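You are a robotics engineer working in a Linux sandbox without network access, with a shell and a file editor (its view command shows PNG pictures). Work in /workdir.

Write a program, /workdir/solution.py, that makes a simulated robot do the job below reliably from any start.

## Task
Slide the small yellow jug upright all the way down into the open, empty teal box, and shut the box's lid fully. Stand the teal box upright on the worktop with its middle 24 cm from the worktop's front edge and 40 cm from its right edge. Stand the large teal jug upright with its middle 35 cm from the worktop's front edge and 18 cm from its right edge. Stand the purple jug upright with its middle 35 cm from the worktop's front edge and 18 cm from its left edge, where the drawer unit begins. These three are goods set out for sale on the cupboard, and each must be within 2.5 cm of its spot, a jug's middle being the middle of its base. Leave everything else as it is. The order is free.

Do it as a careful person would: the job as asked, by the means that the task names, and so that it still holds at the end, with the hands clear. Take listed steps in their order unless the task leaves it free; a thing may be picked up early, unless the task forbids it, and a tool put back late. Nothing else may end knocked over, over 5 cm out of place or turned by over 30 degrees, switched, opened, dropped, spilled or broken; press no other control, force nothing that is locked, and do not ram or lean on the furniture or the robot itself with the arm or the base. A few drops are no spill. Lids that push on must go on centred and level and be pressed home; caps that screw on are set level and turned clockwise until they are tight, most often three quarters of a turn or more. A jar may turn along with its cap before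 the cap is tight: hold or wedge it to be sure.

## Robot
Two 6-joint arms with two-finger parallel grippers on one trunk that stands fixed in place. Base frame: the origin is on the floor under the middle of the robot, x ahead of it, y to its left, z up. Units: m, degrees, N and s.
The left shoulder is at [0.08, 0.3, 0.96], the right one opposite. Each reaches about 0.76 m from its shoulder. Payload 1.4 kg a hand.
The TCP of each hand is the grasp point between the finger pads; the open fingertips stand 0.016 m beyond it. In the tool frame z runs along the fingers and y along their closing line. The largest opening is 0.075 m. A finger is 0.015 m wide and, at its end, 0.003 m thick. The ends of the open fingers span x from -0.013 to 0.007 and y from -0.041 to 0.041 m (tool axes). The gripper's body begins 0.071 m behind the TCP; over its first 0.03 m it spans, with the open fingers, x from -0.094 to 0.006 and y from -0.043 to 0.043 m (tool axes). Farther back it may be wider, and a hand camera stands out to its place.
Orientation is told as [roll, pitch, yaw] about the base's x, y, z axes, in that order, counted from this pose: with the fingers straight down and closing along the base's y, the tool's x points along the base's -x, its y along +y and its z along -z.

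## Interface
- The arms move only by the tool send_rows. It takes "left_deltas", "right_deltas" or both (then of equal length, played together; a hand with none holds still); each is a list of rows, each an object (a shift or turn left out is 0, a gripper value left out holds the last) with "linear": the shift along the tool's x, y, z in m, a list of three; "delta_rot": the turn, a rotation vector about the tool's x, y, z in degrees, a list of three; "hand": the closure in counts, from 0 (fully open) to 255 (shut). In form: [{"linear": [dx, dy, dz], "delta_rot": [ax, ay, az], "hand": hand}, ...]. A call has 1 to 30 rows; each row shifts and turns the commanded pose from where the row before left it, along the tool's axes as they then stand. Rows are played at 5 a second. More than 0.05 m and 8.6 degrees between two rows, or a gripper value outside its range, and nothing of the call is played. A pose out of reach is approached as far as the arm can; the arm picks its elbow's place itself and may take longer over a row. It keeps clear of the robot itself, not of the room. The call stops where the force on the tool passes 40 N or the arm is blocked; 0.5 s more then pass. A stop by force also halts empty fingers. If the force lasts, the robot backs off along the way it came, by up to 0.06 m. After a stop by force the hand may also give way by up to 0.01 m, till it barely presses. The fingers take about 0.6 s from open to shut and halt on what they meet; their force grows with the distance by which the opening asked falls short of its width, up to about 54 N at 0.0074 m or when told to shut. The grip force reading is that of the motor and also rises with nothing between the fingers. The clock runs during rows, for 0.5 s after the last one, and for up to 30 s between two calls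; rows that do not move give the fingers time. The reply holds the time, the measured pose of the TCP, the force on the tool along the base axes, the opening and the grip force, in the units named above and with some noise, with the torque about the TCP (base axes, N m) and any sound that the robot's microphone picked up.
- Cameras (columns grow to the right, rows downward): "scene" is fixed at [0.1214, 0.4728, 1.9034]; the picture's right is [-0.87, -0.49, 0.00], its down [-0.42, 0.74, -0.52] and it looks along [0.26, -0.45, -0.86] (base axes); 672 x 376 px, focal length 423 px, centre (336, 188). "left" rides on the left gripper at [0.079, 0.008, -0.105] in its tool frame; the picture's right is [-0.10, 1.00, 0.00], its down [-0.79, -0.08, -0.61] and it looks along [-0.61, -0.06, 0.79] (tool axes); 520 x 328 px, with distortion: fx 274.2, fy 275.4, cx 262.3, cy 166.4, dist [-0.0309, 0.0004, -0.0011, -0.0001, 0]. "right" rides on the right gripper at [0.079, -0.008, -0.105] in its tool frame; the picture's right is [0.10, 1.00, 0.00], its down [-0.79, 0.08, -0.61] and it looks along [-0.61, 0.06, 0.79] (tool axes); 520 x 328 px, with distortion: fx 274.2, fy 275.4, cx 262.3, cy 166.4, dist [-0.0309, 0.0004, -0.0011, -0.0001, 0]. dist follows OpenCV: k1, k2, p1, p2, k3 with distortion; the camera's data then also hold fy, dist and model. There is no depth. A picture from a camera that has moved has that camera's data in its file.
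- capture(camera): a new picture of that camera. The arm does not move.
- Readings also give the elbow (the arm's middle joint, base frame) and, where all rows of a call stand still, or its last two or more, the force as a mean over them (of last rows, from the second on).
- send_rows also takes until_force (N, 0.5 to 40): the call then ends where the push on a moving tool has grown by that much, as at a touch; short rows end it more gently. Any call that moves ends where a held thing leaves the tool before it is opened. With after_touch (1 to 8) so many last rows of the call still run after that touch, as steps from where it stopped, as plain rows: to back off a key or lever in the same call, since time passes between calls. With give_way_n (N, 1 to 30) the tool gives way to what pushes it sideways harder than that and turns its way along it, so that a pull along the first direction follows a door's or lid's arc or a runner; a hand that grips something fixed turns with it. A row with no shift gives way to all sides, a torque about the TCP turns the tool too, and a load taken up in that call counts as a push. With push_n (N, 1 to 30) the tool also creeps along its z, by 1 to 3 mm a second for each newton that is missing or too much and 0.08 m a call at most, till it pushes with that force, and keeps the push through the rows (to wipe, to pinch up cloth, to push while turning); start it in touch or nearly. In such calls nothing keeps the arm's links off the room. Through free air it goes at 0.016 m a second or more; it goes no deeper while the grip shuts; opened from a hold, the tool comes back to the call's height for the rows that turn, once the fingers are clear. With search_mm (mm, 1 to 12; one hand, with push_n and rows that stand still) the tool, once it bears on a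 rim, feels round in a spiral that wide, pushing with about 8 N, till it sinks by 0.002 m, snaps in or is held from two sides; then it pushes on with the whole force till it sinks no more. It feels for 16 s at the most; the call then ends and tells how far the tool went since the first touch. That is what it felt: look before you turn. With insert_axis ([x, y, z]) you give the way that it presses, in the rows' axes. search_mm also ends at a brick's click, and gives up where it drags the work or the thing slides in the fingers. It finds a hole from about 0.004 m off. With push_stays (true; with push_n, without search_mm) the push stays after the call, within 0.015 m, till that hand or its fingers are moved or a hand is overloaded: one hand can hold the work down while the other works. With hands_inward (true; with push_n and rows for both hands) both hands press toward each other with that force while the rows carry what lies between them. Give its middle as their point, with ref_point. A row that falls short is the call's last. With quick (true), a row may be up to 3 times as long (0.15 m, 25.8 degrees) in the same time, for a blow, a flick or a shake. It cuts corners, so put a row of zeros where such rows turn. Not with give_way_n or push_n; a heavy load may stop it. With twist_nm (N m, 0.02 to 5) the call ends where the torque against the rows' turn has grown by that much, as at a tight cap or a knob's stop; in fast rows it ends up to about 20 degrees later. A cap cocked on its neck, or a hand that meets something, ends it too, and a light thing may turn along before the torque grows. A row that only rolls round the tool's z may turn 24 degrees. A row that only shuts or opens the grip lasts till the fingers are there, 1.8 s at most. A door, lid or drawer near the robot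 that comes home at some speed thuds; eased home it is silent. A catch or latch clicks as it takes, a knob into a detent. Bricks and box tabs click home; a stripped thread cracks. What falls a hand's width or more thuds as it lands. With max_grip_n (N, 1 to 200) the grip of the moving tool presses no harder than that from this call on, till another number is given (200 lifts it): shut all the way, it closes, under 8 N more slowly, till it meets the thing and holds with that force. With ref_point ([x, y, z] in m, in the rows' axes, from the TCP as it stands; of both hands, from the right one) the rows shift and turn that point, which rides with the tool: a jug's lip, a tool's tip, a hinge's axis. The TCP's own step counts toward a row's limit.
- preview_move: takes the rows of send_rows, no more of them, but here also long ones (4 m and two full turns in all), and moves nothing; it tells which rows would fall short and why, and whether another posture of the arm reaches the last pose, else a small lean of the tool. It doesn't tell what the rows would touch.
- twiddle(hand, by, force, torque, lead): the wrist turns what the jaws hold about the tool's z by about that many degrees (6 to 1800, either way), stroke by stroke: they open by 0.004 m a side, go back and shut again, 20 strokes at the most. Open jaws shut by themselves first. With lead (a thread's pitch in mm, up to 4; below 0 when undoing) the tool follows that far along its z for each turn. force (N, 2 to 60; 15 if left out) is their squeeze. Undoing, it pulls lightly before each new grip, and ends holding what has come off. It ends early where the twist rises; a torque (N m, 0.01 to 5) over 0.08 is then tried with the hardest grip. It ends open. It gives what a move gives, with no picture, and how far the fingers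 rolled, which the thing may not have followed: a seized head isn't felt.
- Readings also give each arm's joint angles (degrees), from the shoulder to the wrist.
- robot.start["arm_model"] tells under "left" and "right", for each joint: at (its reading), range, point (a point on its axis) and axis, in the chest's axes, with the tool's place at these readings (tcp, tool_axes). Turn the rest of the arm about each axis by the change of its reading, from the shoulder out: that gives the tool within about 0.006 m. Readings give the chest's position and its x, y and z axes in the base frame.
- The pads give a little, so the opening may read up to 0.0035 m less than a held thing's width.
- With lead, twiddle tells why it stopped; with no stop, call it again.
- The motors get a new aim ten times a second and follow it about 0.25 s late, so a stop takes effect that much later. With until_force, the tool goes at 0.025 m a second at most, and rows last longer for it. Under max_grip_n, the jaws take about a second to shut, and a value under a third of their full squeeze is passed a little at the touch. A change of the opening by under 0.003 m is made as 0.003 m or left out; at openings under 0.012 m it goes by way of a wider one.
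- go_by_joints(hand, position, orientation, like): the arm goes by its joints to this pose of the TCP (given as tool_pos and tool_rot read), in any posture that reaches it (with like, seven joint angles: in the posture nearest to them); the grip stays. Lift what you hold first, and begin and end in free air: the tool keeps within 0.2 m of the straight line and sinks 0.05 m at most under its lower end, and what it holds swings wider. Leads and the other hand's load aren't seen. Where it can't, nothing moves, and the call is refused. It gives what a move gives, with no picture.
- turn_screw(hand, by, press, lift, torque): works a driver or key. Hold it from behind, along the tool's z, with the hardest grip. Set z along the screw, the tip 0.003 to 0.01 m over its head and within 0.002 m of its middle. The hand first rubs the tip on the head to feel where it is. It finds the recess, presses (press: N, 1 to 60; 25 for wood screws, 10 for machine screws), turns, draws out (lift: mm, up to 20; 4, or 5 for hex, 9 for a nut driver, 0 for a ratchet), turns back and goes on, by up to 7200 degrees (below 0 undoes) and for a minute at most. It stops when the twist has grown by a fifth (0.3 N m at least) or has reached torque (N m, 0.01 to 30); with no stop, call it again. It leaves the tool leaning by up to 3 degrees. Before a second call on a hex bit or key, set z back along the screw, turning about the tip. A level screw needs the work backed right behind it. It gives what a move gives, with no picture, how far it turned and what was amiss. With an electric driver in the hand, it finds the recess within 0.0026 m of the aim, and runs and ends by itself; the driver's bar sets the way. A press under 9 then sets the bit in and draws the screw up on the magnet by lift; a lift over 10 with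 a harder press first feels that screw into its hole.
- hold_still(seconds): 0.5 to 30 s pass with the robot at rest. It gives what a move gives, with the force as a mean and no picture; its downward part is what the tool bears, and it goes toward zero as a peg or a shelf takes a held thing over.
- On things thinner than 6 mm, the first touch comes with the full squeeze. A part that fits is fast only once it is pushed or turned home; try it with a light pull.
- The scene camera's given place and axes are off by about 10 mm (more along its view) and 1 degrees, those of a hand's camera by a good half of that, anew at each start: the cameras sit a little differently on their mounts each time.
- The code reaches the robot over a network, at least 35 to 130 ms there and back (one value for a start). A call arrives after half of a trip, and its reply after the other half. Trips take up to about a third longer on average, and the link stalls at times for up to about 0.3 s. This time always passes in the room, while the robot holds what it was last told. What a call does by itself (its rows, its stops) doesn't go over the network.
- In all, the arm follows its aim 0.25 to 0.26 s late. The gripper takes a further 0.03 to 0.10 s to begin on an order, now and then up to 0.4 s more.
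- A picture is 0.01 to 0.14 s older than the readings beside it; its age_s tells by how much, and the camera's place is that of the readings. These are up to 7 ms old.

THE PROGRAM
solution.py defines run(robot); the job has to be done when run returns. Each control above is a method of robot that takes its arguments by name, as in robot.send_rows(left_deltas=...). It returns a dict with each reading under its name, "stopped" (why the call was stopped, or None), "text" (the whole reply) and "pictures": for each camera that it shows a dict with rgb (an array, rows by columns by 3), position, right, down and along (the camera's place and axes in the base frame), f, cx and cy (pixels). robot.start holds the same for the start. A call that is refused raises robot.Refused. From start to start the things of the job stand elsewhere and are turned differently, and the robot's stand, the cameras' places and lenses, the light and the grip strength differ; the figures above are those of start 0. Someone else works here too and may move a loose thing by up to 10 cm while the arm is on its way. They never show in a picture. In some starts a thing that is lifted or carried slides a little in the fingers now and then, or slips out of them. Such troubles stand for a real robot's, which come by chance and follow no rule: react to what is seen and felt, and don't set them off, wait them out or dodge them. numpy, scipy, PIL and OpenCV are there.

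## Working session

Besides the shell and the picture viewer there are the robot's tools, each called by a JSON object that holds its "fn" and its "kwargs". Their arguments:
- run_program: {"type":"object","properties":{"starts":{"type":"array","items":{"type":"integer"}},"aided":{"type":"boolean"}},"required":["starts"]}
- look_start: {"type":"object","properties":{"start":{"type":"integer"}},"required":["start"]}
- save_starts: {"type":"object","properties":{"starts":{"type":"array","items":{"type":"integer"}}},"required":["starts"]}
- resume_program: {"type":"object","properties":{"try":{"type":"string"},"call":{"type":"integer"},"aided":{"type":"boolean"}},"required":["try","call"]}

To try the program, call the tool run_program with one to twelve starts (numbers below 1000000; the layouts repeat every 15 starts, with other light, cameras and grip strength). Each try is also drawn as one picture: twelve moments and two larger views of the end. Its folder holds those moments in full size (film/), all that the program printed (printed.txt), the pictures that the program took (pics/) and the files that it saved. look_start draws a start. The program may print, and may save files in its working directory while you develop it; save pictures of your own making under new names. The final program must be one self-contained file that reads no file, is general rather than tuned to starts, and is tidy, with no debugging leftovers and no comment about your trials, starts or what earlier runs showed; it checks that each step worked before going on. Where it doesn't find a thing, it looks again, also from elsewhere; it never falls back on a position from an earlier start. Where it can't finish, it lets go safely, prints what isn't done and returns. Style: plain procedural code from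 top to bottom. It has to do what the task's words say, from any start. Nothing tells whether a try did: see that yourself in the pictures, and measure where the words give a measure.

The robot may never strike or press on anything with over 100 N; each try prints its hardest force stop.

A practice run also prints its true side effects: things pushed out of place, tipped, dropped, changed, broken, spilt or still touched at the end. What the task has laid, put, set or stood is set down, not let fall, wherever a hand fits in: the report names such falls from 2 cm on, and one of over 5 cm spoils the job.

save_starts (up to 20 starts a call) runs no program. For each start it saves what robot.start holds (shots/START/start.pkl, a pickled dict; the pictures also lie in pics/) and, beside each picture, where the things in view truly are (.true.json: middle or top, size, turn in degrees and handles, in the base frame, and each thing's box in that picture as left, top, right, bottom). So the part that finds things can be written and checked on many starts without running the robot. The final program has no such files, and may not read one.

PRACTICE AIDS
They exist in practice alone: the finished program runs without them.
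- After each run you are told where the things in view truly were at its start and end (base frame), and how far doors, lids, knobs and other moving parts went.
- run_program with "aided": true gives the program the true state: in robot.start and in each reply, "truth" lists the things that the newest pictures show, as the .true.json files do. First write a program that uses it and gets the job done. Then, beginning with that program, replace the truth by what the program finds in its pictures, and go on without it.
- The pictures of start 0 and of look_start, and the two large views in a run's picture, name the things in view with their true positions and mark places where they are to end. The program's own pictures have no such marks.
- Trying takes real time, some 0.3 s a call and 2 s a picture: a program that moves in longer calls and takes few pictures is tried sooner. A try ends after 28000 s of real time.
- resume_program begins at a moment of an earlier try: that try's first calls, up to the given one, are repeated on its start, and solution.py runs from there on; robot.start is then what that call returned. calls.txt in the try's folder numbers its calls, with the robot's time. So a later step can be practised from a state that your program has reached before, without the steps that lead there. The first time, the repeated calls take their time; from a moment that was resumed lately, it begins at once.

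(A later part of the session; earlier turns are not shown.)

```bash
cd /workdir; L=$(ls -d runs/* | tail -1); sed -n '/#24 /,$p' $L/log.txt | grep -v ' [lr]1 (' | cut -c1-170 | head -170
```

```text
  #25 t36 r3 (0.633,-0.294,0.966,9.2,54.3) F1,-0,-0 g75.0/0  S0.1,0.1,-0.1,0.0,-0.2,-0.1
  #26 t38 r6 (0.601,-0.298,0.993,9.4,54.2) F4,1,1 g75.0/0  S-0.2,-1.0,0.6,0.3,-0.2,-0.2
LOOK 8 r te53/82 to18/100 | te(0.709,-0.283,0.870,-170,t0) T:te(0.709,-0.286,0.870,-172,t0)
  #28 t43 r10 (0.509,-0.187,1.061,19.5,42.3) F-0,-1,1 g75.0/0  S0.1,0.5,-0.1,-0.2,-0.5,-0.3
LOOK 9 r te61/82 ye38/63 |
LOOK 10 s te84/92 pu69/73 ye64/79 bo79/92 to76/99 |
  #33 t47 r7 (0.543,-0.172,1.017,20.5,41.5) F-5,-1,-2 g75.0/0  S0.3,0.7,-0.6,-0.4,0.4,0.0
  #35 t50 r6 (0.546,-0.171,1.017,20.3,42.1) F0,-0,1 g63.0/51  S0.2,0.4,-0.2,-0.5,0.3,0.2
   TRUE yellow [ 0.5448 -0.1733  0.87  ] 60.0 0 133.6
  #37 t51 r4 (0.542,-0.173,1.018,19.9,40.8) F-5,-1,-5 g63.0/51  S0.0,0.1,-1.6,0.0,0.0,0.2
   TRUE yellow [ 0.5428 -0.1733  0.877 ] 60.0 1 133.6
LOOK 13 r te58/76 ye28/52 | ye(0.540,-0.172,0.878,63,t0) T:ye(0.543,-0.173,0.877,60,t1) T:yl(0.543,-0.173,1.023,60,t1)
  #43 t57 r15 (0.454,-0.386,1.037,54.4,41.2) F-5,4,-7 g63.0/51  S-0.1,-0.2,-1.6,-0.4,-1.8,-0.4
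   TRUE yellow [ 0.4542 -0.3915  0.884 ] 94.0 4 133.6
  #45 t59 r6 (0.447,-0.383,1.018,54.6,40.8) F2,-2,5 g63.0/51  S0.1,0.2,0.9,-1.3,-1.2,-0.1
  #47 t61 r3 (0.447,-0.383,1.018,54.5,40.7) F-1,0,-1 g75.0/0  S-0.0,0.1,-0.1,0.0,-0.1,-0.1
  #48 t63 r6 (0.429,-0.407,1.058,54.4,40.1) F-4,4,-3 g75.0/0  S-0.2,0.3,-0.2,0.1,-0.7,-0.4
   TRUE yellow [ 0.4422 -0.3885  0.87  ] 94.0 0 133.6
  #50 t68 r20 (0.427,-0.366,1.054,-49.1,33.8) F6,-1,3 g75.0/0  S0.3,-0.3,-0.1,0.2,0.7,0.6
LOOK 16 r te39/91 ye37/58 to16/100 | ye(0.444,-0.387,0.870,97,t0) T:ye(0.442,-0.388,0.870,94,t0) T:yl(0.442,-0.388,1.015,94,t0)
LOOK 17 s te87/93 pu68/72 ye44/76 bo80/93 to83/100 |
  #55 t72 r7 (0.443,-0.387,1.029,-50.4,36.3) F-0,0,2 g75.0/0  S-0.3,0.5,0.5,-0.4,-0.5,-0.3
  #59 t77 r6 (0.445,-0.388,1.016,-49.8,35.0) F-1,0,0 g63.0/51  S-0.2,-0.0,0.4,-0.3,-0.3,-0.2
   TRUE yellow [ 0.4434 -0.3874  0.87  ] 95.0 0 133.6
  #61 t78 r4 (0.438,-0.387,1.018,-49.8,33.2) F-4,-0,-6 g63.0/51  S-0.1,-0.5,-0.9,-0.8,-0.1,0.0
   TRUE yellow [ 0.4424 -0.3864  0.882 ] 95.0 1 133.6
  #65 t83 r13 (0.442,-0.392,1.032,33.0,34.3) F-5,3,-6 g63.0/50  S-0.2,-0.4,-1.3,-0.8,-1.1,-0.3
   TRUE yellow [ 0.4405 -0.3939  0.884 ] 177.0 2 133.6
  #67 t85 r5 (0.441,-0.389,1.016,33.5,33.9) F0,0,3 g63.0/51  S0.0,-0.5,1.2,-1.6,-0.7,-0.3
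  #69 t87 r3 (0.441,-0.390,1.016,33.4,33.9) F-2,1,-1 g75.0/0  S0.0,0.0,-0.1,0.0,-0.0,-0.1
  #70 t89 r6 (0.422,-0.403,1.053,33.3,33.2) F-0,2,-2 g75.0/0  S-0.3,-0.7,-0.3,0.4,-0.5,-0.4
   TRUE yellow [ 0.4375 -0.3906  0.87  ] 178.0 0 133.6
  #72 t91 r10 (0.243,-0.438,1.104,-13.9,36.3) F1,0,1 g75.0/0  S-0.5,-0.3,-0.0,0.8,0.3,0.1
  #74 t93 l3 (0.248,0.305,1.116,-1.4,32.6) F0,-1,0 g39.9/0  S-0.2,-0.3,0.9,-0.3,-0.0,-0.0
  #75 t97 l12 (0.525,0.146,1.081,1.2,59.7) F-7,3,-5 g39.9/0  S-0.1,0.4,-0.1,-0.4,-0.1,-0.1
LOOK 22 l  | ye(0.438,-0.391,0.870,179,t0) T:ye(0.437,-0.391,0.870,178,t0) T:yl(0.437,-0.391,1.015,178,t0)
  #78 t100 l8 (0.568,0.146,1.045,1.5,59.6) F-5,2,-1 g39.9/0  S0.2,0.6,-0.4,-0.7,0.2,0.3
LOOK 23 l  |
  #83 t104 l6 (0.573,0.145,1.048,1.2,60.1) F-3,1,-0 g2.5/51  S0.1,0.2,0.2,-0.3,-0.1,0.2
   TRUE box [0.589 0.092 0.87 ] 0.0 0 132.3
   TRUE box [0.59  0.093 0.875] 0.0 1 132.2
  #90 t112 l18 (0.445,-0.133,1.058,-0.5,59.9) F-5,10,-5 g2.5/51  S-0.1,-1.4,2.1,-2.3,-0.4,-0.4
   TRUE box [ 0.46  -0.176  0.87 ] -1.0 2 132.0
  #94 t115 l4 (0.446,-0.131,1.052,0.1,60.2) F3,-8,4 g2.5/51  S0.0,-2.3,3.7,-2.8,-0.6,-0.0
  #96 t117 l3 (0.446,-0.131,1.048,-0.0,59.8) F-0,-0,-0 g39.5/0  S-0.1,-0.4,0.2,-0.3,-0.2,-0.0
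  #97 t118 l5 (0.408,-0.131,1.083,-0.0,60.3) F-0,4,-2 g39.5/0  S-0.1,-0.2,1.0,-0.2,-0.1,-0.3
   TRUE box [ 0.462 -0.178  0.87 ] -1.0 0 127.3
  #99 t120 l3 (0.408,-0.131,1.085,-0.0,60.4) F-1,4,-1 g74.5/0  S-0.1,-0.5,2.1,-0.8,-0.2,-0.3
  #100 t122 l9 (0.330,-0.002,1.138,-49.6,46.7) F-4,2,-5 g74.5/0  S0.1,-0.9,0.3,0.2,0.2,0.3
LOOK 28 l te35/67 ye35/70 bo37/63 to15/94 | bo(0.460,-0.182,0.870,4,t0) T:bo(0.462,-0.178,0.870,-1,t0) T:lid=127.3
LOOK 29 s te86/91 pu68/72 ye30/71 bo27/55 to74/100 |
  #104 t126 r8 (0.389,-0.395,1.048,-0.5,56.6) F1,-0,3 g75.0/0  S0.1,0.5,0.2,-0.5,-0.3,0.6
LOOK 30 r te52/87 |
LOOK 31 s te86/91 pu69/73 ye23/74 bo26/53 to73/99 |
  #108 t130 r8 (0.434,-0.389,1.019,0.6,57.2) F-0,-1,1 g75.0/0  S0.0,0.5,0.2,-0.6,0.3,0.3
  #110 t132 r6 (0.435,-0.392,1.018,-0.3,56.9) F-0,-0,1 g63.0/51  S0.0,0.3,0.2,-0.3,0.1,0.1
   TRUE yellow [ 0.4375 -0.3906  0.87  ] 178.0 0 127.3
  #112 t134 r4 (0.431,-0.390,1.019,-0.2,55.6) F-3,1,-4 g63.0/51  S-0.1,-0.1,-1.3,0.1,-0.2,-0.2
LOOK 33 r te26/76 ye24/49 | ye(0.437,-0.390,0.881,-180,t1) T:ye(0.436,-0.390,0.880,178,t0) T:yl(0.437,-0.390,1.026,178,t0)
  #117 t140 r13 (0.447,-0.372,1.241,0.0,61.2) F-3,1,-10 g63.0/51  S0.6,-0.6,-1.2,-3.2,0.3,0.6
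LOOK 34 l te40/77 bo39/67 to19/100 | ye(0.461,-0.373,1.093,-180,t4) T:ye(0.456,-0.373,1.088,178,t4) T:yl(0.451,-0.372,1.240,178,t4)
LOOK 35 s te86/91 pu69/73 ye40/82 bo27/55 to76/100 |
  #120 t144 r15 (0.472,-0.176,1.226,3.9,57.3) F-6,-2,-12 g63.0/52  S0.2,-0.5,-0.9,-3.1,0.7,0.5
LOOK 36 l to17/89 | ye(0.476,-0.179,1.073,-177,t1) T:ye(0.478,-0.178,1.072,-179,t1) T:bo(0.463,-0.126,0.870,-1,t28) T:yl(0.478,-0.176,1.219,-179,t1) T:lid=92.6
LOOK 37 s te86/91 pu69/73 to75/100 |
LOOK 38 r ye24/49 |
LOOK 39 l te39/78 ye34/79 to19/100 | T:ye(0.478,-0.178,1.070,-179,t1) T:bo(0.464,-0.024,0.870,-1,t90) T:yl(0.478,-0.177,1.217,-179,t1) T:lid=72.0
LOOK 40 s te91/97 pu70/74 to75/101 |
LOOK 41 l te40/75 ye34/83 to19/100 | ye(0.476,-0.179,1.069,-177,t0) T:ye(0.475,-0.179,1.066,-179,t1) T:yl(0.475,-0.178,1.213,-179,t1)
LOOK 42 s te90/96 pu69/73 to75/100 |
  #137 t155 r6 (0.471,-0.179,1.187,3.1,57.6) F4,1,1 g63.0/51  S0.1,-1.4,-1.0,-3.4,0.7,0.1
   TRUE yellow [ 0.4765 -0.1777  1.037 ] -179.0 1 72.0
(array([ 0.464, -0.024,  0.87 ]), -1.0, 90)
  #139 t158 r9 (0.471,-0.178,1.136,3.0,57.5) F5,1,0 g63.0/51  S-0.0,-1.6,-0.8,-3.6,0.6,-0.0
   TRUE yellow [ 0.4765 -0.1777  0.986 ] -179.0 1 72.0
(array([ 0.464, -0.024,  0.87 ]), -1.0, 90)
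  #141 t160 r9 (0.470,-0.179,1.086,2.9,57.4) F5,2,1 g63.0/51  S-0.1,-1.6,-0.6,-4.0,0.5,-0.1
   TRUE yellow [ 0.4745 -0.1787  0.936 ] -179.0 1 72.0
(array([ 0.464, -0.024,  0.87 ]), -1.0, 90)
  #143 t162 r6 (0.471,-0.179,1.058,2.9,57.6) F3,2,-2 g63.0/52  S-0.1,-1.7,-0.3,-4.3,0.4,-0.1
   TRUE yellow [ 0.4755 -0.1787  0.907 ] -179.0 1 72.0
(array([ 0.464, -0.024,  0.87 ]), -1.0, 90)
  #145 t164 r5 (0.470,-0.179,1.040,2.8,57.6) F3,2,-2 g63.0/52  S-0.2,-1.6,-0.7,-3.7,0.1,-0.2
   TRUE yellow [ 0.4745 -0.1797  0.889 ] -179.0 1 72.0
(array([ 0.464, -0.024,  0.87 ]), -1.0, 90)
  #147 t165 r4 (0.469,-0.179,1.029,3.2,57.5) F3,2,-2 g63.0/51  S-0.2,-1.3,-0.5,-4.2,0.5,-0.3
   TRUE yellow [ 0.4735 -0.1787  0.878 ] -179.0 1 72.0
(array([ 0.464, -0.024,  0.87 ]), -1.0, 90)
  #149 t166 r4 (0.470,-0.179,1.021,3.2,57.9) F-0,1,-0 g63.0/51  S-0.1,-0.7,-0.3,-4.4,0.7,-0.2
   TRUE yellow [ 0.4745 -0.1797  0.87  ] -179.0 1 72.0
(array([ 0.464, -0.024,  0.87 ]), -1.0, 90)
LOOK 50 l te41/77 to15/100 | ye(0.475,-0.178,0.873,-177,t1) T:ye(0.474,-0.180,0.870,-179,t2) T:yl(0.473,-0.178,1.017,-179,t2)
LOOK 51 r  |
   TRUE yellow [ 0.4745 -0.1797  0.869 ] -179.0 1 72.0
  #156 t170 r3 (0.469,-0.178,1.019,3.5,57.9) F-1,-1,0 g71.8/0  S0.0,0.1,-0.1,0.2,0.1,0.0
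   TRUE yellow [ 0.4755 -0.1807  0.87  ] -179.0 0 72.0
  #158 t173 r10 (0.451,-0.179,1.082,3.7,57.3) F-0,-2,-3 g71.8/0  S0.3,-0.4,-0.9,0.9,0.6,0.3
   TRUE yellow [ 0.4755 -0.1807  0.87  ] -179.0 0 72.0
   TRUE box [ 0.464 -0.024  0.87 ] -1.0 90 72.0
real 381.05253767967224
```

```bash
cd /workdir && ls && cat build.sh && wc -l src/* exp/* && cat src/a_geom.py
```

```text
build.sh
dev
exp
m0.png
m12.png
m6.png
pics
runs
shots
solution.py
src
src_old
start0
tab.py
z.png
#!/bin/bash
# build.sh [final | EXPERIMENT.py]
cd /workdir
{ for f in src/[a-y]_*.py; do cat $f; echo; echo; done; } | sed -e :a -e '/^\n*$/{$d;N;ba' -e '}' > solution.py
if [ "$1" != final ]; then echo >> solution.py; [ -n "$1" ] && cat $1 >> solution.py; cat src/z_dev.py >> solution.py; fi
python3 -c "import ast;ast.parse(open('solution.py').read())"; wc -l solution.py
  218 src/a_geom.py
  492 src/b_vision.py
  212 src/c_motion.py
   33 src/d_look.py
   64 src/z_dev.py
   27 exp/common.py
   20 exp/e1.py
   30 exp/e2.py
   39 exp/e3.py
   61 exp/e4.py
 1196 total
"""Pack the yellow jug into its box and set the box and the two larger jugs out on their spots."""
import cv2
import numpy as np

# ---------------------------------------------------------------- sizes (m)
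TOP = 0.87                                  # height of the worktop
DEPTH, WIDTH = 0.57, 0.80                   # its size
JUGS = {"yellow": (0.045, 0.150, 0.032),    # radius of the base, height, radius of the lid
        "purple": (0.051, 0.175, 0.036),
        "teal": (0.057, 0.205, 0.0395)}
BOX_L, BOX_W, BOX_H = 0.0735, 0.0525, 0.19  # half length, half width, height of the walls
HINGE = np.array([0.0, -0.052, 0.193])      # in the box's frame, along its x
LID, FLAP, LID_OPEN = 0.102, 0.019, 134.0
THINGS = ("teal", "purple", "yellow", "box")
SIDE, OTHER = {"left": 1, "right": -1}, {"left": "right", "right": "left"}
UP = np.array([0.0, 0.0, 1.0])
DOWN_POSE = np.diag([-1.0, 1.0, -1.0])

# The arm: shoulder offset, upper arm, forearm, wrist link, and the TCP seen from the wrist's centre.
SHOULDER, UPPER, FORE, WRIST = 0.02, 0.264, 0.2523, 0.074
WRIST_TO_TCP = np.array([0.044, 0.0, 0.1668])
JOINTS_LOW, JOINTS_HIGH = np.array([-100, -60, 8, -74, -88, -118]), np.array([100, 110, 150, 101.8, 88, 118])

# What is estimated from the pictures, with the doubt about each figure at the start:
# the scene camera's error (turn, shift); each arm's errors (joints, camera turn and shift, shoulder shift and
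# lean, finger shift); the joints' play in the newest picture; each thing's pose (x, y, z, two leans, heading).
PLAY = np.radians([0.25, 0.2, 0.2, 0.3, 0.3, 0.4])
ARM_DOUBT = np.r_[np.radians([0.7, 0.8, 1.0, 2.5, 2.5, 2.5, 0.6, 0.6, 0.6]), [0.005] * 3, [0.005] * 3,
                  np.radians([0.4, 0.5]), [0.002] * 3]
ANYWHERE = np.array([0.1, 0.1, 0.0002, 0.001, 0.001, 0.5])
DOUBTS = {"scene": np.r_[np.radians([0.6, 0.6, 0.6]), 0.01, 0.01, 0.012], "left": ARM_DOUBT, "right": ARM_DOUBT,
          "play": PLAY, "top": ANYWHERE * [1, 1, 1, 1, 1, 0.004], **{name: ANYWHERE for name in THINGS}}
ENDS = np.cumsum([len(doubt) for doubt in DOUBTS.values()])
SLOT = {name: slice(end - len(DOUBTS[name]), end) for name, end in zip(DOUBTS, ENDS)}

world = {}      # the robot, its newest readings and everything found so far


class Trouble(Exception):
    """A step did not work."""


# ---------------------------------------------------------------- geometry
def turn(vector):
    """Rotation matrix of a rotation vector in radians."""
    return cv2.Rodrigues(np.asarray(vector, float))[0]


def turn_vector(matrix):
    return cv2.Rodrigues(np.ascontiguousarray(matrix))[0].ravel()


def about(axis, degrees):
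    """Rotation matrices about the x, y or z axis (0, 1, 2), for one angle or an array of them."""
    angle = np.radians(degrees)
    i, j = (axis + 1) % 3, (axis + 2) % 3
    matrix = np.zeros(np.shape(angle) + (3, 3))
    matrix[..., axis, axis] = 1
    matrix[..., i, i] = matrix[..., j, j] = np.cos(angle)
    matrix[..., j, i], matrix[..., i, j] = np.sin(angle), -np.sin(angle)
    return matrix


def tool_axes(heading, tilt):
    """Fingers that close level and lean by tilt from straight down toward heading."""
    return about(2, heading) @ about(1, -np.asarray(tilt)) @ DOWN_POSE


def direction(heading):
    return about(2, heading)[..., 0]


def heading_of(vector):
    return np.degrees(np.arctan2(vector[..., 1], vector[..., 0]))


def wrap(degrees):
    return (degrees + 180) % 360 - 180


def ramp(value, zero, one):
    return np.clip((value - zero) / (one - zero), 0, 1)


def on_top(xy, height=0.0):
    return np.array([xy[0], xy[1], TOP + height])


# ---------------------------------------------------------------- the arms
def joints_for(hand, point, axes):
    """Joint angles (degrees) that put the TCP at these poses; out of reach, the elbow's angle falls below 0."""
    wrist = point - axes @ WRIST_TO_TCP - world["shoulder"][hand]
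    swing = heading_of(wrist)
    local = about(2, -swing) @ axes
    pitch = np.arctan2(local[..., 0, 2], -local[..., 2, 2])
    out = np.hypot(wrist[..., 0], wrist[..., 1]) - SHOULDER - WRIST * np.sin(pitch)
    up = wrist[..., 2] + WRIST * np.cos(pitch)
    cosine = (out ** 2 + up ** 2 - UPPER ** 2 - FORE ** 2) / (2 * UPPER * FORE)
    bend = np.arccos(np.clip(cosine, -1, 1)) - 3 * np.clip(cosine - 1, 0, 0.3)
    lean = np.arctan2(out, up) - np.arctan2(FORE * np.sin(bend), UPPER + FORE * np.cos(bend))
    return np.degrees(np.stack([np.radians(swing), lean, bend, np.pi - pitch - lean - bend,
                                -np.arcsin(np.clip(local[..., 1, 2], -1, 1)),
                                np.arctan2(local[..., 1, 0], local[..., 1, 1])], -1))


def arm_at(hand, q):
    """TCP, tool axes and the corners of the arm (shoulder, elbow, wrist, hand) for these joint angles."""
    corners = [world["shoulder"][hand] + SHOULDER * direction(q[..., 0])]
    for count, length in ((2, UPPER), (3, FORE), (4, WRIST)):
        link = about(2, q[..., 0]) @ about(1, q[..., 1:count].sum(-1))
        corners.append(corners[-1] + length * link[..., 2])
    axes = link @ about(0, q[..., 4]) @ about(2, q[..., 5])
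    return corners[-1] + axes @ WRIST_TO_TCP, axes, np.stack(corners, -2)


def read_pose(hand):
    roll, pitch, yaw = world["reading"][hand + "_tool_rot"]
    return np.array(world["reading"][hand + "_tool_pos"]), about(2, yaw) @ about(1, pitch) @ about(0, roll) @ DOWN_POSE


def true_pose(hand, q, error):
    """Where a hand with these errors truly is when its joints read q."""
    point, axes, _ = arm_at(hand, q + np.degrees(error[:6]))
    lean, shoulder = turn([*error[15:17], 0]), world["shoulder"][hand]
    return shoulder + error[12:15] + lean @ (point - shoulder + axes @ error[17:]), lean @ axes


def joints_to_read(hand, point, axes):
    """The joint readings at which a hand truly has these poses, and the least room left to a joint's end."""
    error, shoulder = world["x"][SLOT[hand]], world["shoulder"][hand]
    lean = turn([*error[15:17], 0])
    q = joints_for(hand, shoulder + (point - axes @ error[17:] - shoulder - error[12:15]) @ lean, lean.T @ axes)
    q = q - np.degrees(error[:6])
    return q, np.minimum(q - JOINTS_LOW, JOINTS_HIGH - q).min(-1)


def hand_pose(hand):
    return true_pose(hand, joints_for(hand, *read_pose(hand)), world["x"][SLOT[hand]])


def finger_gap(hand):
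    return world["reading"][hand + "_finger_gap"]


def hand_hulls(gap):
    """Point sets, in the tool's frame, whose convex hulls make up the fingers and the gripper's body."""
    finger = np.vstack([lattice([-0.008, 0.007], [0, 0.004], [0.017]), lattice([-0.04, 0.009], [0, 0.028], [-0.064])])
    finger = finger + [0, gap / 2, 0]
    return [finger, finger * [1, -1, 1], lattice([-0.08, 0.009], [-0.055, 0.055], [-0.066, -0.095])]


# ---------------------------------------------------------------- shapes of the things
def place_of(name):
    """Middle of a thing's base, and its heading: that of a jug's handle or the box's long side."""
    state = world["x"][SLOT[name]]
    return state[:3].copy(), wrap(np.degrees(state[5]))


def axes_of(name, x=None):
    state = (world["x"] if x is None else x)[SLOT[name]]
    return turn([*state[3:5], 0]) @ about(2, np.degrees(state[5]))


def jug_radius(name, z):
    radius, height, _ = JUGS[name]
    return radius * np.interp(z / height, [0, 0.32, 0.7, 0.74, 0.79, 0.834], [0.962, 0.962, 0.797, 0.76, 0.68, 0.63])


def handle_line(name, count=16):
    """Points along the middle of a jug's handle, in the jug's frame."""
    radius, height, _ = JUGS[name]
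    steps = np.linspace(0, 1, count)
    knots = [0, 0.15, 0.27, 0.57, 1]
    out = np.interp(steps, knots, [0.75 * radius, radius + 0.006, radius + 0.018, radius + 0.026, radius + 0.018])
    return np.stack([out, 0 * out, height * np.interp(steps, knots, [0.872, 0.872, 0.815, 0.62, 0.355])], 1)


def lid_axes(angle):
    """Axes of the box's lid in the box's frame: along the hinge, away from it, and out of its outer face."""
    return about(0, angle)


def lattice(*ranges):
    return np.stack(np.meshgrid(*ranges, indexing="ij"), -1).reshape(-1, len(ranges)).astype(float)


def hulls(name):
    """Point sets, in the thing's frame, whose convex hulls make up its shape."""
    if name == "box":
        lid = lattice([-BOX_L, BOX_L], [0, LID], [0, -0.4 * FLAP]) @ lid_axes(world["lid"]).T + HINGE
        return [lattice([-BOX_L, BOX_L], [-BOX_W, BOX_W], [0, BOX_H]), lid]
    radius, height, lid = JUGS[name]
    ring = direction(np.arange(0, 360, 30))
    return [np.vstack([ring * radius, ring * radius + 0.3 * height * UP, ring * lid + (height + 0.003) * UP])]


def distance_to(name, points, place=None):
    """Distance of points from a thing's surface."""
    middle, heading = place or place_of(name)
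    local = (points - middle) @ about(2, heading)

    def to_block(p, centre, half):
        gap = np.abs(p - centre) - half
        return np.linalg.norm(np.maximum(gap, 0), axis=-1) + np.minimum(gap.max(-1), 0)

    if name == "box":
        on_lid = (local - HINGE) @ lid_axes(world["lid"])
        return np.minimum.reduce([to_block(local, BOX_H / 2 * UP, [BOX_L, BOX_W, BOX_H / 2]),
                                  to_block(on_lid, [0, LID / 2, 0], [BOX_L, LID / 2, 0.001]),
                                  to_block(on_lid, [0, LID, -FLAP / 2], [BOX_L, 0.001, FLAP / 2])])
    radius, height, lid = JUGS[name]
    side = np.hypot(local[..., 0], local[..., 1]) - np.maximum(jug_radius(name, local[..., 2]) + 0.002, lid)
    above = local[..., 2] - height - 0.003
    body = np.hypot(np.maximum(side, 0), np.maximum(above, 0)) + np.minimum(np.maximum(side, above), 0)
    handle = to_block(local, [radius + 0.006, 0, 0.63 * height], [0.02, 0, 0.25 * height]) - 0.006
    return np.minimum(body, handle)
```

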